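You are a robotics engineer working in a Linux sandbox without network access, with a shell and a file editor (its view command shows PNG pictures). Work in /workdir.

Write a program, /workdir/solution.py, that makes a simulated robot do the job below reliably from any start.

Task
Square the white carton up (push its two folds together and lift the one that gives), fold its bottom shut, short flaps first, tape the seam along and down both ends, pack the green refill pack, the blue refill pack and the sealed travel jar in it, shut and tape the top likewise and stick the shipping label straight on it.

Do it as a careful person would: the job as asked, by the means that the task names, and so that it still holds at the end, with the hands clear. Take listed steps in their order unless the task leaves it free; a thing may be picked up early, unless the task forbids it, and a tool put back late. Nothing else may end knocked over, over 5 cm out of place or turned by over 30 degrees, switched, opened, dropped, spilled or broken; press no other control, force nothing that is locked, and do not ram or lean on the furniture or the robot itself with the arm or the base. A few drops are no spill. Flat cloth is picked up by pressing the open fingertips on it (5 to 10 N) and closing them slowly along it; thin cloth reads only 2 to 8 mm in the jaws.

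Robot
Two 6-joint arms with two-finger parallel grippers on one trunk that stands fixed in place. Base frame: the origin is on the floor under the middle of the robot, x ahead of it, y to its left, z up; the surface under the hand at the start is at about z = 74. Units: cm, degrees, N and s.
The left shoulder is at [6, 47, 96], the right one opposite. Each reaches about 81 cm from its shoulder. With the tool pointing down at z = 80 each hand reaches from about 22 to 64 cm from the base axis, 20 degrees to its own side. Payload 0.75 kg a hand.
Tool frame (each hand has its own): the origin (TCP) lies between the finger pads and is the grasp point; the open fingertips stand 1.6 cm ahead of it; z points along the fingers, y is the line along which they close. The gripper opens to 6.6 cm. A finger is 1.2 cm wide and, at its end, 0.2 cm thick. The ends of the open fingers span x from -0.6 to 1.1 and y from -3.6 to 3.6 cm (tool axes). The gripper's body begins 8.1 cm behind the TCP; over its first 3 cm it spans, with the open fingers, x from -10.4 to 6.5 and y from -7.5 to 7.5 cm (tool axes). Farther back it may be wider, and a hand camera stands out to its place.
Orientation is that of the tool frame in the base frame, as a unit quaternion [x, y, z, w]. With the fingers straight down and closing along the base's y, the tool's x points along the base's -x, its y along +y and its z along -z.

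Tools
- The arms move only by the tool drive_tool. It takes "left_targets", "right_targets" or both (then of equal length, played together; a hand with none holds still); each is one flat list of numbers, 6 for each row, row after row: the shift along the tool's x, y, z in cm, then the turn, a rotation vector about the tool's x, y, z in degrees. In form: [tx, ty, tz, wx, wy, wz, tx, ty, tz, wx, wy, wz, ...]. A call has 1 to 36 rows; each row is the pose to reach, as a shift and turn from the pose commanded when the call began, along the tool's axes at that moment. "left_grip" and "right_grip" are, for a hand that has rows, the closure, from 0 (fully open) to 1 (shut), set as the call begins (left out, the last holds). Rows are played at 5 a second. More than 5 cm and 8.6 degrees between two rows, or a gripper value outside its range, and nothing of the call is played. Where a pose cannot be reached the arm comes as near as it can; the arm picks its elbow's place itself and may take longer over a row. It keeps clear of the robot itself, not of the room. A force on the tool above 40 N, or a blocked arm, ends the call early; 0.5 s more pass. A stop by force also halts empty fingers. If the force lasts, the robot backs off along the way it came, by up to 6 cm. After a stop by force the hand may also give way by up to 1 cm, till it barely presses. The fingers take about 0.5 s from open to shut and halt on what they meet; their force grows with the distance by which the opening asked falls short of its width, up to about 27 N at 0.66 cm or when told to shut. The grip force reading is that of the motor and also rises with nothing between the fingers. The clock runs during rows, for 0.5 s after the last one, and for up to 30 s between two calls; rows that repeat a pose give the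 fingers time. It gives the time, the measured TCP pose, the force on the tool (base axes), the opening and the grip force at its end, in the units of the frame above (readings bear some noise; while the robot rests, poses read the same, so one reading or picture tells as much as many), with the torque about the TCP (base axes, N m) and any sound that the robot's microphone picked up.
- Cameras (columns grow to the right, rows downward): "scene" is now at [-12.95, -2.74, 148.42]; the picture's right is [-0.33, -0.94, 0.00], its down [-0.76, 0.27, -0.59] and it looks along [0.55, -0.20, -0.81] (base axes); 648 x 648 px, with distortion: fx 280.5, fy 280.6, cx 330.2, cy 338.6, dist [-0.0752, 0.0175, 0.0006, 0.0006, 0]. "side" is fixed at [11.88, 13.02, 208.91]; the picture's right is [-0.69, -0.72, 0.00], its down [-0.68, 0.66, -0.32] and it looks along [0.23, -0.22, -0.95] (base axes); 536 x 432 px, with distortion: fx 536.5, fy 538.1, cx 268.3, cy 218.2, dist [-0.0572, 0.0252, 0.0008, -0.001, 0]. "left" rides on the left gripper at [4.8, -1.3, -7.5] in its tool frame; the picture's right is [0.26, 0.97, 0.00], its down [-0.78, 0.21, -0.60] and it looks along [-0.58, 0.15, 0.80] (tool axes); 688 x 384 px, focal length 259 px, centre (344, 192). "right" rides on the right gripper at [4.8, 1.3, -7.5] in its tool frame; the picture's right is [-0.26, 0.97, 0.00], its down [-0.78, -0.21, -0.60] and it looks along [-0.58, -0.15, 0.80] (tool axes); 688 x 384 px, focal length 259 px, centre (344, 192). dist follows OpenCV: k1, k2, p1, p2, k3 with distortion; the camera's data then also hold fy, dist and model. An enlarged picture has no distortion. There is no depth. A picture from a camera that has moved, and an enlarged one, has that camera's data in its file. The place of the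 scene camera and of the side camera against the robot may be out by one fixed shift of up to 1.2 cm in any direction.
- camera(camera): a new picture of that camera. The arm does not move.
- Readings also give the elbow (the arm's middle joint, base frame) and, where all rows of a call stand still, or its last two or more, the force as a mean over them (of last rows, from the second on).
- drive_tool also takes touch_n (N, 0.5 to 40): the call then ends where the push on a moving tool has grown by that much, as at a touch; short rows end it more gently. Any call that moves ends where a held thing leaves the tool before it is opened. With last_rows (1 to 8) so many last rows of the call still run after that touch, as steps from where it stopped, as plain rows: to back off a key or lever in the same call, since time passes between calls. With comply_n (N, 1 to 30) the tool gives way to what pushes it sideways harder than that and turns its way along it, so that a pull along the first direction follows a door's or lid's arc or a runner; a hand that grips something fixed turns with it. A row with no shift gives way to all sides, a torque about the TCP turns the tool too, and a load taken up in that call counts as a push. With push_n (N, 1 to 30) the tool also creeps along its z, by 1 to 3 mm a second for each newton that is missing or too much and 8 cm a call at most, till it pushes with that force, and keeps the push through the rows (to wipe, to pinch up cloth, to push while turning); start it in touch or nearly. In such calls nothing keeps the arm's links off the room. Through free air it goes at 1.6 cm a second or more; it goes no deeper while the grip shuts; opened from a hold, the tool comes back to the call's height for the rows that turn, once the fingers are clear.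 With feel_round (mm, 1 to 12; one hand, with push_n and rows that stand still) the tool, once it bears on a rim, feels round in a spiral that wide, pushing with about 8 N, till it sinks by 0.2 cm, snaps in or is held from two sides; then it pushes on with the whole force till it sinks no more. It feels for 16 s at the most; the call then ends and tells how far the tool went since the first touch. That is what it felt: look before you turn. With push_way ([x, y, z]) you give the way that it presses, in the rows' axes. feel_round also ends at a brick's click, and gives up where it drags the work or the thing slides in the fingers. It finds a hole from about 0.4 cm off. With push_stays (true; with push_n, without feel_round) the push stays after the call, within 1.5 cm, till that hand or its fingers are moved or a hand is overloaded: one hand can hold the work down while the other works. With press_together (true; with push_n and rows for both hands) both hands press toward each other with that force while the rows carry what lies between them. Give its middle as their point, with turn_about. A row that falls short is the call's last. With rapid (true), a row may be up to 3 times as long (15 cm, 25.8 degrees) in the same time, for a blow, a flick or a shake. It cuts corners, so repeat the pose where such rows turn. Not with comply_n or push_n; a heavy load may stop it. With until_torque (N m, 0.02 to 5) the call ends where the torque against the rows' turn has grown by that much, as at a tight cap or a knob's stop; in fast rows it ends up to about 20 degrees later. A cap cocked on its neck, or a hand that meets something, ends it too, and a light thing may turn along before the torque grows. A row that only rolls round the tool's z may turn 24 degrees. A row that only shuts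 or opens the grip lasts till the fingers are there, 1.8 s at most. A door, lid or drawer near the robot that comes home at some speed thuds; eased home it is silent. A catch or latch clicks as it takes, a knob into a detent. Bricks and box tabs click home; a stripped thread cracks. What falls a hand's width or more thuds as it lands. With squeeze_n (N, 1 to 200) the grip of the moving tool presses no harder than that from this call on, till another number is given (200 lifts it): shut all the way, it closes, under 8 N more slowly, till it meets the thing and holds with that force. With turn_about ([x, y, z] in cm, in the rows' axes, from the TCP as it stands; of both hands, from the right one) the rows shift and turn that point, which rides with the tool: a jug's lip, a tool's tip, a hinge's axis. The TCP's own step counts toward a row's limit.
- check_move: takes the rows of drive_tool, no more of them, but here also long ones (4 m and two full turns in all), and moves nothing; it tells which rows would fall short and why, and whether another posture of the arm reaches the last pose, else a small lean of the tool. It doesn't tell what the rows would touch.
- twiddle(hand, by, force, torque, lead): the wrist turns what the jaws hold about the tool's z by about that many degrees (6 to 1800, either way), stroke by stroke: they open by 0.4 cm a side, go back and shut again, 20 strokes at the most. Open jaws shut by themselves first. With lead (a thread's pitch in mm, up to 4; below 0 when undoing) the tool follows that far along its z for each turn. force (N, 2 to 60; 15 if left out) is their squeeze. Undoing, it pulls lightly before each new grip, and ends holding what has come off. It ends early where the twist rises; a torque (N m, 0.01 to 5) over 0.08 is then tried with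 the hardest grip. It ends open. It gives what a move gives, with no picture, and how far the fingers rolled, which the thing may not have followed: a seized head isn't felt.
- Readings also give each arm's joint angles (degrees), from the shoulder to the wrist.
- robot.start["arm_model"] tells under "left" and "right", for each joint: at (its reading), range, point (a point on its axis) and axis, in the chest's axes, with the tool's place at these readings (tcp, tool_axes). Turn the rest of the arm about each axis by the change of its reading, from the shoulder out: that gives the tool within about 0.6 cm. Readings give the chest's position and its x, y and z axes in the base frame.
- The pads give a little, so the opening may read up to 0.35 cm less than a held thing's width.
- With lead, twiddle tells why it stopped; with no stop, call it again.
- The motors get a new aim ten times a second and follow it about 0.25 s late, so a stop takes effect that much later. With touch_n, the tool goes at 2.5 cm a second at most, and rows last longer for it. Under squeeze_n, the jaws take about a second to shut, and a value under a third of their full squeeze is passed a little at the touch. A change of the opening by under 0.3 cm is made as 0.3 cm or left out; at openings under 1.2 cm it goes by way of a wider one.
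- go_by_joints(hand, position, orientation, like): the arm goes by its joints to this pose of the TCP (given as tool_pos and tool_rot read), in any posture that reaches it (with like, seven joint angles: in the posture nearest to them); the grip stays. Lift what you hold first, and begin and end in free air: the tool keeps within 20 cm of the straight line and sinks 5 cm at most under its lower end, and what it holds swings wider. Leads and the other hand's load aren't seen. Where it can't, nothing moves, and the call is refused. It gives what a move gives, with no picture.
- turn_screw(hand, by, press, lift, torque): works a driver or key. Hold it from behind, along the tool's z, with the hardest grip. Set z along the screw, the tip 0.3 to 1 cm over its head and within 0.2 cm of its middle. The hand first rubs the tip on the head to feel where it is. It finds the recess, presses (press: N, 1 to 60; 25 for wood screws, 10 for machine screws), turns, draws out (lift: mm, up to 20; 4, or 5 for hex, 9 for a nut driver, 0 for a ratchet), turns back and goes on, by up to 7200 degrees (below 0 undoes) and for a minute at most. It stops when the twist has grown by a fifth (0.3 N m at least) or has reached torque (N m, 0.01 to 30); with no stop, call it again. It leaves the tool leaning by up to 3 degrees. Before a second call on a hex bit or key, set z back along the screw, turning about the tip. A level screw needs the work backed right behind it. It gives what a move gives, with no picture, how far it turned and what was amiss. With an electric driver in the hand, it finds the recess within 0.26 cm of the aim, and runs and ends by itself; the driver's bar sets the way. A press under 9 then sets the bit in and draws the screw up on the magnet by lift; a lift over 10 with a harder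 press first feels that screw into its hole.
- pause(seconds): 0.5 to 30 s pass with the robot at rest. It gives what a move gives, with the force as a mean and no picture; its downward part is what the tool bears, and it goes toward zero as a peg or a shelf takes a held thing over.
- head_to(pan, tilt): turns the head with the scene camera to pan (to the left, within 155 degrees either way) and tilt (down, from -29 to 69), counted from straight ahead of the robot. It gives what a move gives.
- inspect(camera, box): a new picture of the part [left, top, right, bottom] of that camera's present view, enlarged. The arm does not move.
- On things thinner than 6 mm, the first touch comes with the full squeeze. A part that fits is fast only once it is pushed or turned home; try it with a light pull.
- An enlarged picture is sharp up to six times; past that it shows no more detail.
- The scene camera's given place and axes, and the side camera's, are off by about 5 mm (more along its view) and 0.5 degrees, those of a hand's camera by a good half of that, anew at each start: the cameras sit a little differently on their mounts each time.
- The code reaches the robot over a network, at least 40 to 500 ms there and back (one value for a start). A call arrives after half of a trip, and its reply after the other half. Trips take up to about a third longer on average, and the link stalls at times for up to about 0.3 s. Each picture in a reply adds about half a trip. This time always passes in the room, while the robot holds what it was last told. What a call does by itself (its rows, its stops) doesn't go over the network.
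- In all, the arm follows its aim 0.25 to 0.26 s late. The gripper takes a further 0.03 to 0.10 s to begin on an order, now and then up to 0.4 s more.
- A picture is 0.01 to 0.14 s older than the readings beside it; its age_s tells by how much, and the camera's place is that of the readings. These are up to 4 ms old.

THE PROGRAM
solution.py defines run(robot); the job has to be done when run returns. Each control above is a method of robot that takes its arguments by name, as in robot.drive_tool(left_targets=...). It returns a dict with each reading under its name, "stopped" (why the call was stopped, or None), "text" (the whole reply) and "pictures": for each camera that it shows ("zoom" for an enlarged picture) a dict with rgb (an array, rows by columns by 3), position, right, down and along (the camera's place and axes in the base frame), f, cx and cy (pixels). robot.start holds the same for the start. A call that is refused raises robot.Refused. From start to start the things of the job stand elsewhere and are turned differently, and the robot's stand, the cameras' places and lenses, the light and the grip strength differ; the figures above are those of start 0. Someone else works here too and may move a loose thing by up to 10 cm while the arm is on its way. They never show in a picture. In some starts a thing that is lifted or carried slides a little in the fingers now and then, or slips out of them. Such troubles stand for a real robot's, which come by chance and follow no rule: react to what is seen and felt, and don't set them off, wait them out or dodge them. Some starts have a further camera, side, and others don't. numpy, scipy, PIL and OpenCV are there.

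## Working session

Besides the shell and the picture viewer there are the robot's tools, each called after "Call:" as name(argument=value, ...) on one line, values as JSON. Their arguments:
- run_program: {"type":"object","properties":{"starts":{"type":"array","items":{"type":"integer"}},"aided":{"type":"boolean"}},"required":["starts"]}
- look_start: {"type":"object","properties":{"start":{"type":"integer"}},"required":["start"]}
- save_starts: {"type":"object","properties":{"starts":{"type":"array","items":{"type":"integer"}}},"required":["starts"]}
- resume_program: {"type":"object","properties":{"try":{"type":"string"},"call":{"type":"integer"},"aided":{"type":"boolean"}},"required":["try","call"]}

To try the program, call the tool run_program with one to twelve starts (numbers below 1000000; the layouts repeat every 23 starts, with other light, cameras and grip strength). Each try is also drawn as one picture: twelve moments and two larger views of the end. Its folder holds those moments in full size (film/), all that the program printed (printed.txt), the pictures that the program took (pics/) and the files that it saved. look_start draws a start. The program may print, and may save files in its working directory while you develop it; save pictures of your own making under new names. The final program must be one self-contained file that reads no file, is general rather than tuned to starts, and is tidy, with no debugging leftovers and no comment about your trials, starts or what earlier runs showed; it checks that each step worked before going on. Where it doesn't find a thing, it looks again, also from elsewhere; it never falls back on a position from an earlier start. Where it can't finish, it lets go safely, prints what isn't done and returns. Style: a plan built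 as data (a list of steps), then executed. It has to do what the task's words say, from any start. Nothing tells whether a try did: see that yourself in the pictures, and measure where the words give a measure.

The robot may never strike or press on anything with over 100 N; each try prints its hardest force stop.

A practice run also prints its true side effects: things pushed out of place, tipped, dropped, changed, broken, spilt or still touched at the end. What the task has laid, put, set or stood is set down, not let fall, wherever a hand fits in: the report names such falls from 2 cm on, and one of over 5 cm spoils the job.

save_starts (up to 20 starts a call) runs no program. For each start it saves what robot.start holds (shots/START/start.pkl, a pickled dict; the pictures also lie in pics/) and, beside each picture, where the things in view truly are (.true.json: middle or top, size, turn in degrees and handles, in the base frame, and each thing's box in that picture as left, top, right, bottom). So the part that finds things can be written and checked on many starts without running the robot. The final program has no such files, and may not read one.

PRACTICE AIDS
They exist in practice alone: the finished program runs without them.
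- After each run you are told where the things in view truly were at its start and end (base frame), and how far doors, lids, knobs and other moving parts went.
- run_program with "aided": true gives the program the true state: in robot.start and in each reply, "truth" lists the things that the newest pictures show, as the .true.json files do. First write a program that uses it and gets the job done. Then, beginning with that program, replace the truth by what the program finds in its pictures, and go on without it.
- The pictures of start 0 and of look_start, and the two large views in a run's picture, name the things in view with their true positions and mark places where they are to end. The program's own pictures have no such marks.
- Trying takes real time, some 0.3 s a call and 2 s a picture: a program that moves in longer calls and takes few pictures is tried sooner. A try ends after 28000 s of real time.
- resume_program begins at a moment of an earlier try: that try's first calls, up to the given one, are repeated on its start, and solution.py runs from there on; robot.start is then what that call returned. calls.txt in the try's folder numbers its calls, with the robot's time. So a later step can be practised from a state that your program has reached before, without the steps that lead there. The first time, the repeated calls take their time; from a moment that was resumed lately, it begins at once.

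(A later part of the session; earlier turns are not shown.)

```bash
cd /workdir; cat src/a_geo.py src/b_arm.py
```

```text
"""Square, shut, tape, pack and label a carton with two arms and the scene camera.

Lengths are in cm and angles in degrees; a pose is a 4 x 4 matrix in the base frame.
The job is the list PLAN at the end of this file.
"""
from contextlib import suppress
from itertools import product

import cv2
import numpy as np
from scipy.optimize import least_squares
from scipy.sparse.csgraph import dijkstra
from scipy.spatial.transform import Rotation

X, Y, Z = np.eye(3)
TABLE = 74.0


class Trouble(Exception):
    """A step did not come out as it should."""


# ---------------------------------------------------------------- geometry

def vec(*values):
    return np.array(values, float)


def unit(v):
    return np.asarray(v, float) / np.linalg.norm(v, axis=-1, keepdims=True)


def norm(v):
    return np.linalg.norm(v, axis=-1)


def cos(angle):
    return np.cos(np.radians(angle))


def sin(angle):
    return np.sin(np.radians(angle))


def atan(y, x):
    return np.degrees(np.arctan2(y, x))


def wrap(angle, period=360):
    return (angle + period / 2) % period - period / 2


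def shift(*v):
    pose = np.eye(4)
    pose[:3, 3] = np.ravel(v)
    return pose


def spin(axis, angle, at=None):
    """Turn about an axis through the point `at`; many angles give many poses."""
    x, y, z = unit(axis)
    cross = np.array([[0, -z, y, 0], [z, 0, -x, 0], [-y, x, 0, 0], [0, 0, 0, 0]])
    angle = np.asarray(angle, float)[..., None, None]
    pose = np.eye(4) + sin(angle) * cross + (1 - cos(angle)) * (cross @ cross)
    return pose if at is None else shift(at) @ pose @ shift(-np.asarray(at))


def screw(move, turn):
    """The pose with this shift and this rotation vector."""
    pose = np.eye(4) + np.zeros(np.shape(move)[:-1] + (1, 1))
    pose[..., :3, :3], pose[..., :3, 3] = Rotation.from_rotvec(turn, degrees=True).as_matrix(), move
    return pose


def frame(point, z, y):
    """The pose at `point` with this z axis and its y axis as near to `y` as can be."""
    pose, z = shift(point), unit(z)
    x = unit(np.cross(y, z))
    pose[:3, :3] = np.column_stack([x, np.cross(z, x), z])
    return pose


def level(x, y, z, yaw):
    return shift(x, y, z) @ spin(Z, yaw)


def spot(pose):
    return np.asarray(pose)[..., :3, 3]


def heading(pose):
    return atan(pose[1, 0], pose[0, 0])


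def inverse(pose):
    return np.linalg.inv(pose)


def carry(pose, points):
    return np.asarray(points, float) @ np.swapaxes(pose[..., :3, :3], -1, -2) + (
        spot(pose) if pose.ndim == 2 else spot(pose)[..., None, :])


def turn_of(pose):
    return Rotation.from_matrix(pose[..., :3, :3]).as_rotvec(degrees=True)


def between(a, b, share):
    return shift(share * (spot(b) - spot(a))) @ a @ screw(0 * Z, share * turn_of(inverse(a) @ b))


def strides(a, b, step, turn):
    """How many rows it takes from one pose to another."""
    return max(norm(spot(b) - spot(a)) / step, norm(turn_of(inverse(a) @ b)) / turn)


def corners(half):
    return np.array(list(product(*[(-h, h) for h in half])), float)


def box_gap(box, balls):
    """The gap between a box (pose, half sizes) and balls (x, y, z, radius)."""
    pose, half = box
    over = np.abs((balls[..., :3] - spot(pose)) @ pose[:3, :3]) - half
    return norm(np.maximum(over, 0)) + np.minimum(over.max(-1), 0) - balls[..., 3]


# ---------------------------------------------------------------- arms

UPPER, BEND, FORE, HAND = 30.594, 11.31, 30.0, 19.97
JOINT_LOW = vec(-175, -104, 2, -175, 8, -175)
JOINT_HIGH = vec(175, 70, 178, 175, 126, 175)
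REACH = 59.0
FLANGE = frame(HAND * X, X, Y)
TIP, OPEN = vec(0.35, 0, 1.6), 6.6
PLATFORM = (shift(-15, 0, 78), vec(30, 70, 5.3))
BODY = [PLATFORM, (shift(-15, 0, 115), vec(6, 6, 40))] + [(shift(6, y, 88), vec(6.5, 6.5, 10)) for y in (-47, 47)]
FINGER_BALLS = [(0.3, 0.2, 1.0, 0.6), (0, 0.5, -1.2, 1.3), (0, 1.0, -4.6, 2.6)]
BODY_BALLS = [(0, y, -8.9, 2.6) for y in (-5.5, -2, 2, 5.5)] + [
    (-0.4, 0, -12, 3), (-5, 0, -12.5, 1.8), (-8.2, 0, -12.4, 3.1), (0, 0, -16, 3.6), (0, 0, -20, 4)]


def tool(tip, z, y):
    """The pose with the middle of the fingertips at `tip`, pointing along z, closing along y."""
    return frame(tip, z, y) @ shift(-TIP)


def slanted(tip, swing, dip):
    """The hand pointing along y, swung toward x and dipped; its jaws are level, its big camera below."""
    return shift(tip) @ spin(Z, -swing) @ spin(X, -dip) @ tool(0 * Z, Y, X)


def rolled(way, angle):
    """The same way with the hand rolled about its fingertips."""
    return np.asarray(way) @ spin(Z, angle, TIP)


def either(way, swings=(0,)):
    """A way with both rolls of the hand, and swung about the upright through the fingertips."""
    ways = [[spin(Z, swing, carry(pose, TIP)) @ pose for pose in way] for swing in swings]
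    return np.array([rolled(way, roll) for way in ways for roll in (0, 180)])


class Arm:
    """One arm, always in the posture with the elbow up and the wrist bent forward."""

    def __init__(self, name):
        self.name = name
        self.side = 1 if name == 'left' else -1
        self.shoulder = vec(6, 47 * self.side, 96)
        self.zero = np.zeros(9)            # errors of the joint readings, then of the mount
        self.sag = np.zeros(6)             # by how much the joints stay off their command
        self.thing = None                  # the name of what the hand holds
        self.load = np.zeros((0, 4))       # balls around it, in tool axes
        self.read = self.sent = None       # measured and commanded pose, as the motors have them
        self.gap, self.force, self.adrift = OPEN, 0 * Z, False

    def chain(self, q):
        """The elbow's place and the tool's pose at these joint angles."""
        q = np.moveaxis(q, -1, 0)
        elbow = shift(self.shoulder) @ spin(Z, q[0]) @ spin(Y, q[1] + BEND) @ shift(UPPER * Z)
        wrist = elbow @ spin(Y, q[2] - BEND - 90) @ shift(FORE * X)
        return spot(elbow), wrist @ spin(X, q[3]) @ spin(Y, q[4]) @ spin(X, q[5]) @ FLANGE

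    def wrist(self, pose):
        return spot(pose) - HAND * pose[..., :3, 2] - self.shoulder

    def joints(self, pose):
        pose = np.asarray(pose)
        x, y, z = np.moveaxis(self.wrist(pose), -1, 0)
        fold = (x * x + y * y + z * z - UPPER ** 2 - FORE ** 2) / (2 * UPPER * FORE)
        fold = np.degrees(np.arccos(np.clip(fold, -1, 1)))
        lift = atan(np.hypot(x, y), z) - atan(FORE * sin(fold), UPPER + FORE * cos(fold))
        m = spin(Y, 90 - lift - fold) @ spin(Z, -atan(y, x)) @ pose @ inverse(FLANGE)
        return np.stack([atan(y, x), lift - BEND, fold + BEND, atan(m[..., 1, 0], -m[..., 2, 0]),
                         np.degrees(np.arccos(np.clip(m[..., 0, 0], -1, 1))),
                         atan(m[..., 0, 1], m[..., 0, 2])], -1)

    def true(self, read, zero=None):
        zero = self.zero if zero is None else zero
        return shift(zero[6:]) @ self.chain(self.joints(read) + zero[:6])[1]

    def to_send(self, pose):
        return self.chain(self.joints(shift(-self.zero[6:]) @ pose) - self.zero[:6] - self.sag)[1]

    @property
    def pose(self):
        return self.true(self.read)

    @property
    def aim(self):
        return self.true(self.sent, self.zero + np.r_[self.sag, 0, 0, 0])

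    @property
    def resting(self):
        """The command under which the free arm comes to rest where it is now."""
        return self.chain(self.joints(self.read) - self.sag)[1]

    @property
    def lag(self):
        """The shift that makes up for how far the hand trails its command."""
        return shift(spot(self.aim) - spot(self.pose))

    def unload(self):
        self.thing, self.load = None, self.load[:0]

    def pushing(self, way, force):
        """The options of a move that keeps pushing this way."""
        return dict(push_n=force, push_way=(unit(way) @ self.aim[:3, :3]).tolist())

    def ease(self, poses):
        """How far inside its reach and joint limits (4 degrees to the cm) the arm is at each pose."""
        poses = np.asarray(poses)
        q = self.joints(poses)
        limits = np.minimum(q - JOINT_LOW, JOINT_HIGH - q).min(-1) / 4
        return np.minimum(limits, REACH - norm(self.wrist(poses)))

    def passes(self, a, b):
        """Whether the arm can go straight from one pose to the other."""
        poses = np.array([between(a, b, share) for share in np.linspace(0, 1, 12)])
        return self.ease(poses).min() > 0 and np.abs(np.diff(self.joints(poses), axis=0)).max() < 40

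    def balls(self, poses, gap=None, loaded=True):
        """Balls around the fingers, the hand, its load and the forearm."""
        poses = np.asarray(poses)
        gap = self.gap if gap is None else gap
        own = np.array([(x, s * (y + gap / 2), z, r) for x, y, z, r in FINGER_BALLS for s in (-1, 1)]
                       + BODY_BALLS + [(5.1, -1.3 * self.side, -7.6, 1.6)] + list(self.load) * loaded)
        hand = carry(poses, own[:, :3])
        wrist = (self.wrist(poses) + self.shoulder)[..., None, :]
        elbow = self.chain(self.joints(poses))[0][..., None, :]
        places = np.concatenate([hand, wrist + (elbow - wrist) * np.linspace(0.2, 1, 5)[:, None]], -2)
        radii = np.broadcast_to(np.r_[own[:, 3], [4.0] * 5][:, None], places.shape[:-1] + (1,))
        return np.concatenate([places, radii], -1)


def ball_gap(these, those):
    """The least gap between two sets of balls."""
    apart = norm(these[..., :, None, :3] - those[..., None, :, :3])
    return (apart - these[..., :, None, 3] - those[..., None, :, 3]).min((-1, -2))


class Driver:
    """Moves the two arms along lines, and through free air around the things on the table."""

    def __init__(self, robot):
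        self.robot = robot
        self.left, self.right = self.arms = Arm('left'), Arm('right')
        self.blocks = {}                   # name -> boxes that the arms keep clear of
        self.heard = ''
        self.note(robot.start)
        for arm in self.arms:
            arm.sent, arm.adrift = arm.read, True

    def other(self, arm):
        return self.right if arm is self.left else self.left

    def note(self, reply):
        self.reply = reply
        self.heard += ' '.join(line for line in reply.get('text', '').split('\n') if 'heard' in line)
        for arm in self.arms:
            arm.read = shift(reply[arm.name + '_tool_pos'])
            arm.read[:3, :3] = Rotation.from_quat(reply[arm.name + '_tool_rot']).as_matrix()
            arm.gap = reply[arm.name + '_width']
            arm.force = np.array(reply[arm.name + '_contact_force'])

    def play(self, paths, gaps=None, **options):
        """Play rows of poses, {arm: poses}; tells whether they all ran."""
        count = max(map(len, paths.values()))
        for arm, path in paths.items():
            if arm.ease(path).min() < -1.2:
                raise Trouble(f'the {arm.name} arm cannot reach far enough')
        paths = {arm: arm.to_send(np.array(list(path) + [path[-1]] * (count - len(path))))
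                 for arm, path in paths.items()}
        for arm, gap in (gaps or {}).items():
            options[arm.name + '_grip'] = float(np.clip(1 - gap / OPEN, 0, 1))
        for first in range(0, count, 36):
            for arm, path in paths.items():
                rows = inverse(arm.sent) @ path[first:first + 36]
                options[arm.name + '_targets'] = np.hstack([spot(rows), turn_of(rows)]).ravel().tolist()
            self.note(self.robot.drive_tool(**options))
            short = bool(self.reply['stopped']) or 'out of reach' in self.reply['text']
            for arm, path in paths.items():
                arm.sent = arm.resting if short else path[first:first + 36][-1]
                if 'push_n' in options and not short:
                    way = arm.sent[:3, :3] @ options.get('push_way', Z)
                    crept = shift(way * (0.4 - spot(arm.lag) @ way))
                    arm.sent, paths[arm] = crept @ arm.sent, crept @ path
                arm.adrift |= short or 'push_n' in options
            for arm in paths:
                if arm.thing and 'left the tool' in (self.reply['stopped'] or '') and arm.gap < 1.5:
                    raise Trouble(f'the {arm.thing} has slipped out of the hand')
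            if short:
                return False
        return True

    def lines(self, ways, gaps=None, step=2.0, turn=6.0, rest=1, **options):
        """Move in straight lines through the poses of {arm: poses}, both arms in step."""
        ways = {arm: [arm.aim] + list(np.reshape(way, (-1, 4, 4))) for arm, way in ways.items()}
        paths = {arm: [] for arm in ways}
        for i in range(1, min(map(len, ways.values()))):
            count = 1 + int(max(strides(way[i - 1], way[i], step, turn) for way in ways.values()))
            for arm, way in ways.items():
                paths[arm] += [between(way[i - 1], way[i], (k + 1) / count) for k in range(count)]
        return self.play({arm: path + path[-1:] * rest for arm, path in paths.items()}, gaps, **options)

    def line(self, arm, way, gap=None, **options):
        return self.lines({arm: way}, None if gap is None else {arm: gap}, **options)

    def nudge(self, arm, move, **options):
        return self.line(arm, shift(move) @ arm.aim, **options)

    def grip(self, arm, gap, squeeze=200):
        self.line(arm, arm.aim, gap, rest=3 if squeeze == 200 else 6, squeeze_n=squeeze)
        return arm.gap

    def settle(self, arm, goal, within=0.2, axes=(1, 1, 1), **options):
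        """Take up the sag and the lag of the soft joints."""
        for _ in range(3):
            miss = (spot(goal) - spot(arm.pose)) * axes
            if norm(miss) < within or norm(miss) > 4.5:
                break
            self.nudge(arm, miss, **options)

    def boxes(self, skip):
        return [box for name, boxes in self.blocks.items() if name not in skip for box in boxes]

    def room(self, arm, poses, skip=(), gap=None, at_work=False):
        """The gaps between the arm, at each pose, and each thing that it must not touch.

        At work the fingers may touch the table, the hand may come close to it, and the other arm is left out.
        """
        balls = arm.balls(poses, gap)
        gaps = [box_gap(box, balls).min(-1) - 1.5 for box in BODY]
        gaps += [box_gap(box, balls).min(-1) for box in self.boxes(skip)]
        gaps.append(((balls[..., 2] - balls[..., 3])[..., 6 * at_work:].min(-1) - TABLE) * (40 if at_work else 1))
        if not at_work:
            gaps.append(ball_gap(balls, self.other(arm).balls(self.other(arm).pose)) - 1)
        return np.stack(gaps, -1)

    def merit(self, arm, ways, skip=(), gap=OPEN):
        """The margin that the arm has all along each way of key poses."""
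        ways = np.asarray(ways)
        merit = arm.ease(ways).min(-1)
        if ways.shape[-3] > 1:
            merit = np.where(np.abs(np.diff(arm.joints(ways), axis=-2)).max((-1, -2)) > 150, -20.0, merit)
        hopeful = np.argwhere(merit > -3)
        for part in np.array_split(hopeful, 1 + len(hopeful) // 500):
            part = tuple(part.T)
            merit[part] = np.minimum(merit[part], self.room(arm, ways[part], skip, gap, True).min((-1, -2)))
        return merit

    def choose(self, arm, ways, skip=(), gap=OPEN):
        """The best of several ways to do one thing; of nearly equal ones, the first."""
        merit = np.minimum(self.merit(arm, ways, skip, gap), 4)
        return np.asarray(ways)[np.argmax(merit > merit.max() - 0.5)]

    def route(self, arm, goal, gap, upright, margin, count):
        """Poses that lead clear of everything to the goal: the shortest way through a road map, or None."""
        rng = np.random.default_rng(0)
        ends = np.array([arm.aim, goal])
        near = np.minimum(self.room(arm, ends, gap=gap) - 0.3, margin)
        slope, limits = margin / 6, np.minimum(arm.ease(ends).min() - 0.2, -1)

        def leg(a, b):
            share = np.linspace(0, 1, 3 + int(np.abs(q[a] - q[b]).max() / 2.5))
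            if upright:
                return np.array([between(nodes[a], nodes[b], s) for s in share])
            return arm.chain(q[a] + np.outer(share, q[b] - q[a]))[1]

        def free(poses):
            needs = [n + slope * (norm(spot(poses) - spot(end)) + norm(turn_of(inverse(end) @ poses)) / 8)[:, None]
                     for n, end in zip(near, ends)]
            clear = self.room(arm, poses, gap=gap) >= np.minimum(np.minimum(*needs), margin)
            return clear.all(1) & (arm.ease(poses) > limits)

        nodes = list(ends) + [shift(0, 0, up) @ end @ shift(0, 0, -back) for end in ends
                              for up in (0, 5, 10, 16, 24) for back in (0, 6, 12) if up or back]
        nodes += [shift(rng.normal((-3, 4 * arm.side, 12), 9)) @ between(*ends, rng.random())
                  for _ in range(count)]
        nodes += [shift(rng.normal((0, 0, 1), 1) * reach) @ end @ screw(0 * Z, rng.normal(0, 0.3 if upright else 3, 3) * reach)
                  for end in ends for reach in np.linspace(1, 12, count // 3)]
        nodes = np.array(nodes)
        nodes = nodes[free(nodes) | (np.arange(len(nodes)) < 2)]
        q = arm.joints(nodes)
        cost = 2 + norm(spot(nodes)[:, None] - spot(nodes)) + 0.15 * norm(q[:, None] - q)
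        legs = {}
        for _ in range(4 * count):
            before = dijkstra(cost, indices=0, return_predecessors=True)[1]
            if before[1] < 0:
                break
            way = [1]
            while way[0]:
                way.insert(0, before[way[0]])
            for a, b in zip(way, way[1:]):
                if (a, b) not in legs:
                    legs[a, b] = poses = leg(a, b)
                    if not free(poses).all() or np.abs(np.diff(arm.joints(poses), axis=0)).max() > 40:
                        cost[a, b] = cost[b, a] = 0
                        break
            else:
                return np.concatenate([legs[pair] for pair in zip(way, way[1:])])
        return None

    def travel(self, arm, goal, gap=None, upright=False, step=4.0, turn=7.5):
        """Go through free air; `upright` keeps a load from being tipped on the way."""
        if arm.ease(goal) < -1:
            raise Trouble(f'the {arm.name} arm cannot reach far enough')
        if arm.adrift:
            arm.sent = arm.resting
        for margin, count in (2.5, 90), (1.3, 150), (0.4, 240):
            poses = self.route(arm, goal, max(arm.gap, gap or 0), upright, margin, count)
            if poses is not None:
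                break
        else:
            raise Trouble(f'no free way for the {arm.name} arm')
        length = np.r_[0, np.cumsum([strides(a, b, step, turn) + 1e-6 for a, b in zip(poses, poses[1:])])]
        marks = np.interp(np.linspace(0, length[-1], 2 + int(length[-1]))[1:], length, np.arange(len(poses)))
        path = [between(poses[int(m)], poses[min(int(m) + 1, len(poses) - 1)], m % 1) for m in marks]
        if not self.play({arm: path + path[-1:]}, None if gap is None else {arm: gap}):
            raise Trouble(f'the {arm.name} arm was stopped on its way')
        if arm.adrift:
            self.note(self.robot.go_by_joints(
                hand=arm.name, position=spot(arm.sent).tolist(), like=self.reply[arm.name + '_joint angles'],
                orientation=Rotation.from_matrix(arm.sent[:3, :3]).as_quat().tolist()))
            arm.adrift = False

    def park(self, arm, gap=None):
        self.travel(arm, frame((22, 52 if arm is self.left else -70, 108), -Z, Y), gap)
```

```bash
cd /workdir; sed -n 1,520p src/f_job.py
```

```text
# ---------------------------------------------------------------- the job

class Job(Sight):
    """The steps of the job. `flat` is the frame of the lying carton, in the middle of the wall that it
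    lies on; `top` is that of the standing one, in the middle of its upper end. In both, x runs along the
    long walls to the robot's right, y away from the robot and z up."""

    def __init__(self, robot):
        super().__init__(robot)
        self.left, self.right = self.driver.arms
        self.troubles = Trouble, robot.Refused, ValueError

    # ---- choosing places

    def clearance(self, poses, balls, skip=()):
        """The gap between a thing made of balls, at each pose, and the other things."""
        balls = placed(np.asarray(poses), balls)
        return np.min([box_gap(box, balls).min(-1) for box in [PLATFORM, *self.driver.boxes(skip)]], 0)

    def footing(self, poses, points):
        """How far inside the table's front edge these points of a thing stay."""
        return carry(np.asarray(poses), points)[..., 0].min(-1) - self.edge

    def station(self, places, merit, moves, wish, now=None):
        """The place at which the arms have room for all moves, [(arm, ways)], as near as can be to a wish.

        merit(places) is the room that the carton itself has. If the place `now` is nearly as good, it is kept.
        """
        def rated(places, floor):
            rating = merit(places)
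            for arm, ways in moves:
                keep = rating > min(rating.max() - 6, floor)
                places, rating = places[keep], rating[keep]
                rating = np.minimum(rating, self.driver.merit(arm, places[:, None, None] @ np.asarray(ways), ['carton']).max(1))
            return places, np.minimum(rating, 2.5)

        places, rating = rated(places, -1)
        away = norm(spot(places) - spot(wish)) + 0.2 * norm(turn_of(inverse(wish) @ places))
        best = np.argmax(rating - 0.04 * away)
        self.margin = rating[best]
        if now is not None and (rated(now[None], -1)[1][0] > min(rating[best] - 0.8, 1.2)
                                or strides(now, places[best], 1.6, 5) < 1):
            return now
        return places[best]

    def grid(self, z, ys, yaws):
        return np.array([level(x, y, z, yaw) for x, y, yaw in product(self.edge + np.arange(4, 21, 1.5), ys, yaws)])

    def clear_away(self, arm, up=6):
        """Lift a hand off what it touches, and park it."""
        self.driver.nudge(arm, up * Z)
        self.driver.park(arm)

    def press(self, arm, force, toward=0 * Z):
        """Press down, and go on doing so while the other hand works; `toward` is in the carton's axes."""
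        self.driver.nudge(arm, self.top[:3, :3] @ toward, step=0.3, rest=8, push_stays=True, **arm.pushing(-Z, force))

    # ---- getting to know the place

    def survey(self):
        driver, calibration = self.driver, self.calibration
        driver.blocks = {'unseen': [(shift(45, -15, 78), vec(40, 70, 6.5)), (shift(78, -20, 87), vec(20, 40, 14))]}
        for arm in driver.arms:
            driver.park(arm, OPEN)
        backdrop = self.eye.look(vec(50, -12, TABLE), 55)
        for arm in driver.arms:
            lags = []
            for pose in calibration.poses(arm, backdrop, 8):
                driver.travel(arm, pose)
                calibration.sight(arm)
                lags.append(arm.joints(arm.read) - arm.joints(arm.sent))
            arm.sag[1:3] = np.mean(lags, 0)[1:3]
            driver.park(arm)
        calibration.solve()
        if len(calibration.sightings) < 16 or np.median(norm(calibration.misses(calibration.errors))) > 0.2:
            raise Trouble('the fingertips were not seen well enough')
        self.see_all()
        for arm in driver.arms:
            ways = [[tool((x, y, TABLE + z), -Z, Y) for z in (5, -1)]
                    for x in self.edge + np.arange(6, 25, 2) for y in np.arange(-30 + 35 * (arm is self.left), 40, 3)]
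            above, below = driver.choose(arm, ways, gap=0)
            driver.travel(arm, above, 0)
            driver.line(arm, shift(-3 * Z) @ above)
            if not driver.line(arm, shift(-1.5 * Z) @ below, step=0.3, touch_n=8):
                if abs(carry(arm.pose, TIP)[2] - TABLE) < 1:
                    calibration.touches.append((arm, arm.read))
            self.clear_away(arm)
        calibration.solve()
        self.see_all()

    # ---- the goods

    def take(self, arm, name, grasp):
        """Pick one of the goods up; tells whether it is in the hand."""
        driver = self.driver
        driver.travel(arm, shift(8 * Z) @ self.goods[name] @ grasp, OPEN)
        if not self.see_item_from(arm, name):
            return False
        pose = self.goods[name] @ grasp
        driver.line(arm, [shift(5 * Z) @ pose, shift(2.2 * Z) @ pose], step=1.5)
        driver.settle(arm, shift(2.2 * Z) @ pose)
        driver.nudge(arm, -2.4 * Z, step=1)
        if abs(driver.grip(arm, 0) - 2 * GOODS[name][1] + 0.15) < 0.5:
            self.hold = inverse(arm.pose) @ self.goods[name]
            if driver.nudge(arm, 4 * Z, step=1):
                del driver.blocks[name]
                arm.thing, arm.load = name, placed(self.hold, box_balls(GOODS[name]))
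                return True
        driver.line(arm, shift(4 * Z) @ arm.aim, OPEN, step=1)
        return False

    def set_down(self, arm, place):
        """Stand the held one of the goods on the table."""
        driver, goal = self.driver, place @ inverse(self.hold)
        driver.travel(arm, shift(3 * Z) @ goal, upright=True, step=3)
        driver.line(arm, shift(-0.7 * Z) @ goal, step=0.6)
        driver.grip(arm, OPEN)
        self.set_item(arm.thing, place)
        arm.unload()
        driver.nudge(arm, 9 * Z)

    def move_item(self, arm, name, spots):
        """Set one of the goods down on the first of these spots that suits the arm."""
        driver, start = self.driver, self.goods[name]
        grasps = holds(name)
        merit = driver.merit(arm, np.stack(np.broadcast_arrays(start @ grasps, spots[:, None] @ grasps), 2), [name])
        merit = np.minimum(merit, self.clearance(spots, box_balls(GOODS[name]), [name])[:, None] - 0.6)
        for k, g in zip(*np.unravel_index(np.argsort(-np.minimum(merit, 2.4).round(), None, 'stable'), merit.shape)):
            if merit[k, g] < 0:
                return False
            if arm.passes(shift(6 * Z) @ start @ grasps[g], shift(6 * Z) @ spots[k] @ grasps[g]):
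                break
        if self.take(arm, name, grasps[g]):
            self.set_down(arm, spots[k])
            if self.see_item_from(arm, name):
                return True
        driver.park(arm)
        self.see_item(name)
        return True

    def spots(self, name, xs, ys, yaws):
        return np.array([level(x, y, TABLE + GOODS[name][2], yaw) for y, x, yaw in product(ys, xs, yaws)])

    def aside(self, name, pose):
        """Whether one of the goods leaves room for the carton and the left hand; the tall jar has to stand far back."""
        x, y, _ = carry(pose, corners(GOODS[name])).min(0)
        return y > (10 if x > self.edge + 27 else 22) and (name != 'jar' or x > self.edge + 20)

    def stow(self, name):
        """Stand one of the goods at the left."""
        spots = self.spots(name, np.arange(60, self.edge + 5, -1.5), np.arange(min(self.side_edge - 6, 38), 12, -2), (0, 180))
        spots = spots[[self.aside(name, place) for place in spots]]
        handy = self.driver.merit(self.left, (spots[:, None] @ packing_holds(name))[:, :, None], [name]).max(1) > 1
        return self.move_item(self.left, name, np.concatenate([spots[handy], spots[~handy]]))

    def clear_goods(self):
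        """Get the goods out of the way of the carton and the left hand."""
        for _ in range(9):
            waiting = [name for name, pose in self.goods.items() if not self.aside(name, pose)]
            waiting.sort(key=lambda name: -self.goods[name][1, 3])
            if not waiting:
                return self.driver.park(self.left)
            if not any(self.stow(name) for name in waiting):
                self.driver.park(self.left)
                xs = np.arange(45, self.edge + 7.5, -2.5)
                self.move_item(self.right, waiting[0], self.spots(waiting[0], xs, (8, 5, 2, -1), range(0, 360, 45)))
                self.driver.park(self.right)
        raise Trouble('the goods could not be moved out of the way')

    # ---- squaring the carton up

    def squaring_place(self):
        def merit(places):
            return np.minimum(self.clearance(places, tube_balls((2, 45, 90, 115, 135)), ['carton']),
                              self.footing(places, [(-END, -2, 0), (28, -2, 0)]))

        return self.station(self.grid(TABLE, np.arange(-30, -3), [heading(self.flat)]), merit, [
            (self.left, STOP), (self.right, [[at_fold(27.5, 0.8), at_fold(13, 15)]]),
            (self.right, either([astride_fold(a) for a in (30, 90, 135)])), (self.right, either([DRAG])),
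            (self.right, LIPS[:, None] @ [shift(0, 0, z) for z in (-6, 0)])], self.flat, self.flat)

    def clear_gun(self):
        """Draw the tape gun to the right if it leaves too little room for the carton."""
        self.see_gun()
        gun, places, margins = self.gun, [shift(-away * Y) @ self.gun for away in (0, 8, 16)], []
        for place in places:
            self.set_gun(place)
            self.squaring_place()
            margins.append(min(self.margin, 0.4) - 0.15 * len(margins))
            if self.margin > 0.3:
                break
        self.set_gun(gun)
        self.drag_gun(places[np.argmax(margins)])

    def drag_flat(self):
        """Draw the flat carton to where both hands reach its folds."""
        driver, arm = self.driver, self.right
        for _ in range(5):
            self.see_lying()
            start, goal = self.flat, self.squaring_place()
            if goal is start:
                return
            if self.left.pose[2, 3] < TABLE + 10:
                self.clear_away(self.left)
            vias = between(start, goal, 0.5), shift((spot(goal) - spot(start)) * X) @ start
            ways = [[between(a, b, s) for a, b in ((start, via), (via, goal)) for s in np.linspace(0, 1, 5)] for via in vias]
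            way = np.array(max(ways, key=lambda way: min(2, self.clearance(way[2:], tube_balls([2]), ['carton']).min())))
            way = driver.choose(arm, either(way @ DRAG), ['carton'])
            driver.travel(arm, shift(5 * Z) @ way[0], OPEN)
            if not self.see_lying():
                driver.line(arm, way[0], step=0.8)
                driver.line(arm, way, step=1, push_n=7)
                driver.settle(arm, way[-1], 0.5, X + Y, push_n=7)
                driver.nudge(arm, 8 * Z)
                self.flat = goal
        raise Trouble('the flat carton could not be drawn into reach')

    def feel_table(self, arm, pose):
        """Touch the table at this pose; tells by how much the hand stands higher than it should there."""
        self.driver.line(arm, shift(1.2 * Z) @ pose, step=1.5)
        self.driver.line(arm, shift(-1.4 * Z) @ pose, step=0.3, touch_n=7)
        return np.clip(arm.pose[2, 3] - pose[2, 3], -0.5, 0.5)

    def open_folds(self, height):
        """Push the two folds together and lift the right one, which the fingertips meet at this height."""
        driver, left, right = self.driver, self.left, self.right
        _, stop, back = driver.choose(left, self.flat @ STOP, ['carton'], 0)
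        driver.travel(left, back, 0)
        driver.travel(right, self.flat @ at_fold(28, 4), 0)
        if self.see_lying((6, 6, 15)):
            return
        stop = shift(0, 0, self.feel_table(left, stop)) @ stop
        driver.nudge(left, 2.6 * self.flat[:3, 0], step=0.6)
        flat = self.flat @ shift(0, 0, self.feel_table(right, self.flat @ at_fold(27.5, 0.6)))
        driver.settle(right, flat @ at_fold(27.2, height), 0.1, Z)
        flat = shift(spot(right.lag) * Z) @ flat
        way = flat @ [at_fold(x, z) for x, z in ((27, height), (23.5, height), (22.5, 4.5), (22, 6), (21, 10))]
        driver.line(right, way[1:], step=0.5)
        if norm(carry(right.pose, TIP) - carry(left.pose, TIP)) < 36.6:
            arc = flat @ [at_fold(9.3 + 15 * cos(a), 15 * sin(a)) for a in (40, 55, 70, 82)]
            driver.line(right, arc, step=0.8, touch_n=22)
            driver.line(right, [*arc[-2::-1], flat @ at_fold(26, 8), flat @ at_fold(30, 9)], step=1.5)
            self.shear = 25
        else:
            driver.line(right, [way[2], flat @ at_fold(25, 2), flat @ at_fold(28.5, 2)], step=0.8)
        self.see_lying((4, 4, 10), 24)

    def bend_over(self):
        """Push the walls on as far as they go, pressing down on them to keep the carton from sliding."""
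        driver, left, right = self.driver, self.left, self.right
        flat, first = self.flat, self.shear
        keys = flat @ [astride_fold(a) for a in (first, 90, 135)]
        roll = inverse(keys[0]) @ driver.choose(right, either(keys), ['carton'])[0]

        def arc(angles, above):
            return flat @ shift(-1.2, 0, above) @ [astride_fold(a) for a in angles] @ roll

        driver.travel(right, flat @ shift(2.5, 0, 4.5) @ astride_fold(first) @ roll, OPEN)
        driver.line(right, flat @ shift(1.5, 0, 0.3) @ astride_fold(first) @ roll, step=1)
        driver.line(right, arc(np.linspace(first, max(first, 100), 7), 0.3), step=0.8)
        driver.line(right, right.aim, rest=6, push_stays=True, **right.pushing(-Z, 10))
        if carry(left.pose, TIP)[2] < TABLE + 3:
            driver.line(left, shift(3 * Z - 5 * flat[:3, 0]) @ left.aim)
            driver.park(left)
        way = arc(np.linspace(max(first, 100), 135, 5), 0)
        driver.line(right, shift(spot(right.aim) - spot(way[0])) @ way[1:], step=0.6, rest=8, **right.pushing(-Z, 10))
        driver.line(right, [*arc((125, 110, 95), 1.5), *arc([85], 7)], step=1)
        self.shear = 85
        self.see_lying((6, 6, 25), 50)

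    def square_up(self):
        """Open the flat carton, and bend its walls so far past the square that they spring back to it."""
        for height in (0.8, 0.95, 0.65, 0.8, 1.05, 0.7, 0.8, 0.9):
            if self.shear < 15:
                self.drag_flat()
                self.open_folds(height)
            if self.shear >= 15:
                self.bend_over()
            if self.shear > 76:
                return
        raise Trouble('the carton does not stay square')

    def stand_up(self):
        """Take the upper bottom flap and stand the carton on its top flaps."""
        driver, arm = self.driver, self.right
        self.see_lying()
        middle = self.flat @ shift(SIDE * cos(self.shear), 0, SIDE + CARD / 2)
        lips, hanging = (shift(SIDE * cos(self.shear), 0, -SIDE - CARD / 2) @ way[:, None] for way in (LIPS, HANGING_LIPS))
        upright = shift(-WALL * Z) @ spin(X, -90)
        handy = np.argsort(-np.minimum(driver.merit(arm, middle @ lips, ['carton']), 1), kind='stable')[:6]
        goal = self.closing_place(ON_FLAPS, [(arm, [shift(z * Z) @ upright for z in (0, 7)] @ hanging[handy])])
        end = goal @ upright
        keys = [middle, shift(12 * Z) @ middle, shift(10 * Z) @ between(middle, end, 0.5)]
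        before, *way = driver.choose(arm, np.hstack([middle @ lips @ shift(0, 0, -6), keys @ lips, shift(6 * Z) @ end @ hanging]), ['carton'])
        driver.travel(arm, before, 5.5)
        if self.see_lying():
            raise Trouble('the carton has moved')
        driver.line(arm, way[0], step=1.5)
        driver.grip(arm, 0)
        del driver.blocks['carton']
        driver.line(arm, way[1:], step=1.5, turn=5, rest=3)
        self.flaps, self.shear = np.zeros(4), 85
        self.set_standing(goal)
        driver.nudge(arm, -6 * Z, step=0.7)
        driver.grip(arm, 4.5)
        driver.line(arm, arm.aim @ shift(0, 0, -7))
        self.see_standing()
        if self.quality < 0.4:
            self.tell_stance()
        if not self.stands:
            raise Trouble('the carton does not stand')

    # ---- folding an end shut

    def standing_room(self, places):
        footing = self.footing(places, corners((END, SIDE, 0)))
        return np.minimum(self.clearance(places, box_balls((END, SIDE, 13.6), (0, 0, -6)), ['carton']) - 1,
                          1 + np.maximum(footing, 0.35 * footing))

    def standing_place(self, z, moves, y, now=None):
        places = self.grid(z, np.arange(-22, 7, 1.5), range(-120, -59, 5))
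        return self.station(places, self.standing_room, moves, level(self.edge + 11, y, z, -90), now)

    def closing_place(self, z, moves=(), now=None):
        taping = [[gun_at(*key) @ gun_hold(PITCH) for key in TAPING]]
        return self.standing_place(z, [
            (self.left, SEAM[:, [0, -1]]), (self.right, taping),
            (self.left, NEAR_FLAP[:, [0, -1]]),
            (self.left, short_flap(-1)[:, [0, -1]]), (self.right, short_flap(1)[:, [0, -1]]),
            (self.right, far_flap(self.spread)[:, [0, -1]]), (self.left, LEFT_STOP[:, [0, -1]]), *moves], -13, now)

    def fold_short_flaps(self):
        """Fold each against the other hand and pinch it to its wall; so held, the carton is set right."""
        driver, left, right = self.driver, self.left, self.right
        goal = self.closing_place(self.top[2, 3])
        for _ in range(5):
            ways = {}
            for arm, flare in zip(driver.arms, FLAP * np.maximum(-sin(self.flaps), 0)):
                own = short_flap(-arm.side, flare)
                ways[arm] = driver.choose(arm, np.hstack([self.top @ own, goal @ own[:, [-1, -2, 0]]]), ['carton'])
                driver.travel(arm, ways[arm][0], OPEN)
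            if self.see_standing(give=(12, 12, 0, 0)):
                continue
            driver.line(left, [ways[left][1], self.top @ shift(1.7, 0, -4) @ inverse(self.top) @ ways[left][1]], step=1.2)
            for arm in right, left:
                driver.line(arm, ways[arm][1:7], step=0.9)
                driver.line(arm, ways[arm][7], 0.3, step=0.9, rest=5)
            driver.lines({arm: shift(0.8 * Z) @ way[7:9] for arm, way in ways.items()}, step=1, turn=3)
            driver.lines({arm: arm.lag @ way[8] for arm, way in ways.items()}, step=1, rest=3)
            driver.lines({arm: [way[9], shift(13 * Z) @ way[9]] for arm, way in ways.items()},
                         dict.fromkeys(ways, OPEN), step=1.5)
            self.flaps[:2], self.shear, self.top = 100, 90, goal
            self.see_standing((8, 8, 25), (105, 105, 15, 0))
            if self.flaps[:2].min() > 89:
                return
        raise Trouble('the short flaps do not stay shut')

    def fold_long_flaps(self):
        """Fold each against the other hand; the right one holds the far flap down."""
        driver, left, right = self.driver, self.left, self.right
        far = driver.choose(right, self.top @ far_flap(self.spread), ['carton'])
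        driver.travel(left, self.top @ NEAR_FLAP[0, 0], 0)
        driver.travel(right, far[0], OPEN)
        stop = self.top @ NEAR_STOP[[0] * (len(far) - 6) + [0, 1, 2, 3, 4]]
        driver.lines({left: stop, right: far[1:]}, step=0.9)
        self.press(right, 12, -0.6 * Y)
        driver.line(left, self.top @ NEAR_FLAP[0, 0])
        self.flaps[3] = 88
        self.see_standing((4, 4, 15), (0, 0, 20, 60))
        for _ in range(3):
            near = self.top @ NEAR_FLAP[0]
            driver.line(left, near[:2])
            driver.line(left, near[2:], step=0.4)
            driver.line(left, [near[3], self.top @ SEAM[0, 0]], step=1.5)
            self.flaps[2] = 35
            self.see_standing((4, 4, 15), (0, 0, 40, 0))
            if self.flaps[2] > 25:
                return
            driver.line(left, [shift(6 * Z) @ near[2], shift(5 * Z) @ near[0]])
        raise Trouble('the near flap does not fold')

    def shut_long_flaps(self):
        """Fold them unless tape holds them already; then the left hand lies across the seam and holds both."""
        driver, left, right = self.driver, self.left, self.right
        for _ in range(3):
            goal = self.closing_place(self.top[2, 3], now=self.top)
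            if goal is self.top:
                break
            self.slide_carton(goal, lambda: self.see_standing(give=(0, 0, 0, 0)))
        if self.flaps[2:].min() < 80:
            self.fold_long_flaps()
        else:
            driver.travel(left, self.top @ SEAM[0, 0], 0)
        seam = self.top @ SEAM[0]
        driver.line(left, seam[0])
        driver.settle(left, seam[0], 0.3)
        driver.line(left, left.lag @ seam[1:], step=0.8)
        self.press(left, 16)
        driver.nudge(right, 10 * Z + 3 * self.top[:3, 0])
        self.flaps[2] = 88
        self.set_standing(self.top)
        driver.park(right)
        self.see_standing((3, 3, 10), (0, 0, 0, 0))
        _, across, height = carry(inverse(self.top) @ left.pose, TIP)
        if across < 0.7 or abs(height - 0.5) > 1:
            raise Trouble('the long flaps are not shut')

    # ---- taping

    def grip_gun(self):
        driver, arm = self.driver, self.right
        grips = np.array([gun_hold(tilt - 90) for tilt in (10, 25, 0, 35, -15, -30)])
        for _ in range(5):
            self.see_gun()
            grip = inverse(self.gun) @ driver.choose(arm, np.stack([shift(z * Z) @ self.gun @ grips for z in (0, 9)], 1), ['gun'])[0]
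            driver.travel(arm, shift(9 * Z) @ self.gun @ grip, 5)
            if self.see_gun_from(arm):
                driver.line(arm, [shift(z * Z) @ self.gun @ grip for z in (6, 3.5)], step=1.5)
                driver.settle(arm, shift(3.5 * Z) @ self.gun @ grip)
                driver.nudge(arm, -2.6 * Z, step=1)
                if abs(driver.grip(arm, 0) - 2.2) < 0.5:
                    return
                driver.line(arm, shift(7 * Z) @ arm.aim, 5)
            driver.park(arm)
        raise Trouble('the tape gun could not be gripped')

    def release_gun(self, place):
        """Let go of the gun, which should lie at this place, and look at it."""
        self.driver.grip(self.right, 5.5)
        self.right.unload()
        self.set_gun(place)
        self.clear_away(self.right, 9)
        self.see_gun()

    def drag_gun(self, place):
        """Draw the lying gun to this place by its handle, unless it lies there."""
        for tries_left in 2, 1, 0:
            if strides(place, self.gun, 3, 15) < 1:
                return
            if tries_left:
                self.grip_gun()
                self.driver.line(self.right, shift(0.5 * Z) @ place @ inverse(self.gun) @ self.right.aim, step=1, turn=3, rest=3)
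                self.release_gun(place)
        raise Trouble('the tape gun does not get to its place')

    def airing_place(self):
        """Where the gun can hang, nose down, while the hand swings about its handle."""
        places = np.array([level(x, y, z, yaw) @ spin(Y, 90) @ shift(-GUN_GRIP)
                           for x, y, z, yaw in product(range(30, 55, 4), range(-62, -9, 4), (106, 110, 115), (0, -20, 20))])
        merit = self.driver.merit(self.right, places[:, None] @ [gun_hold(pitch) for pitch in (-5, 20, 45, 68)], ['gun'])
        merit = np.minimum(merit, self.clearance(places, GUN_BALLS, ['gun']) - 5)
        return places[np.argmax(np.minimum(merit, 3) - 0.02 * norm(spot(places) - spot(self.gun)))]

    def take_gun(self):
        """Lift the gun till it hangs, and swing the hand on round to the side of its steel plate."""
        driver, arm = self.driver, self.right
        self.grip_gun()
        del driver.blocks['gun']
        place, swing, arm.thing = self.airing_place(), PITCH + 28, 'gun'
        start, end = arm.aim, place @ gun_hold(20)
        self.set_hold(inverse(end) @ place)
        driver.line(arm, [shift(9 * Z) @ start, shift(0, 0, 103 - between(start, end, 0.5)[2, 3]) @ between(start, end, 0.5), end], step=1.5, turn=4)
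        for tries_left in 2, 1, 0:
            driver.line(arm, [place @ gun_hold(pitch) for pitch in (35, swing)], turn=4, rest=3)
            driver.line(arm, place @ gun_hold(PITCH), turn=4, rest=3)
            self.set_hold(inverse(shift(-1, 0, 0.5) @ gun_hold(PITCH)))
            driver.travel(arm, self.gun_way((19, 4, 35))[0], upright=True, step=3, turn=5)
            driver.line(arm, arm.aim, rest=2)
            self.see_held_gun(1.5)
            swing += PITCH - self.pitch
            if self.pitch > PITCH - 8 or not tries_left or arm.ease(place @ gun_hold(swing)) < -1:
                return
            driver.travel(arm, place @ gun_hold(PITCH), upright=True, step=3, turn=5)

    @property
    def pitch(self):
        """The angle between the fingers and the held gun's handle."""
        return atan(self.hold[2, 2], self.hold[2, 0])

    def gun_way(self, *keys):
        """The hand's poses for these places and leans of the gun."""
        return self.top @ [gun_at(*key) for key in keys] @ inverse(self.hold)

    def gun_miss(self, key):
        """How far the roller is from where it should be, in the carton's axes."""
        return vec(key[0], 0, key[1]) - spot(inverse(self.top) @ self.right.pose @ self.hold)

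    def lead_gun(self, keys, free, **options):
        """Lead the roller through these keys, making up for the arm's lag along the `free` axes."""
        for key in keys:
            self.driver.line(self.right, shift(self.top[:3, :3] @ self.trim) @ self.gun_way(key), **{'step': 0.7, 'turn': 3, **options})
            self.trim += np.clip(self.gun_miss(key), -1.2, 1.2) * free

    def see_roller(self):
        """Where the roller is, in the carton's axes; the next keys are counted from there."""
        self.see_held_gun(0.4)
        aimed, roller = spot(inverse(self.top) @ [self.right.aim, self.right.pose] @ self.hold)
        self.trim = aimed - roller
        return roller

    def take_drift(self, hold):
        """Go on with this hold, but with the roller as far across the seam as it was last seen."""
        pose, across = self.right.pose, self.top[:3, 1]
        self.set_hold(inverse(pose) @ shift(across * (spot(pose @ self.hold - pose @ hold) @ across)) @ pose @ hold)

    def see_drift(self):
        """Where the roller is while the gun bends in the jaws; only its drift across the seam is made up for."""
        hold, trim = self.hold, self.trim
        roller = self.see_roller()
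        self.take_drift(hold)
        self.trim = trim * (X + Z) + self.trim * Y
        return roller

    def centre_roller(self, key):
        """Bring the roller to this key in free air, right over the seam."""
        for _ in range(4):
            self.lead_gun([key, key], X + Y + Z, step=1, rest=2)
            self.see_roller()
            if norm(self.gun_miss(key) / vec(0.6, 0.35, 0.8)) < 1:
                break
```

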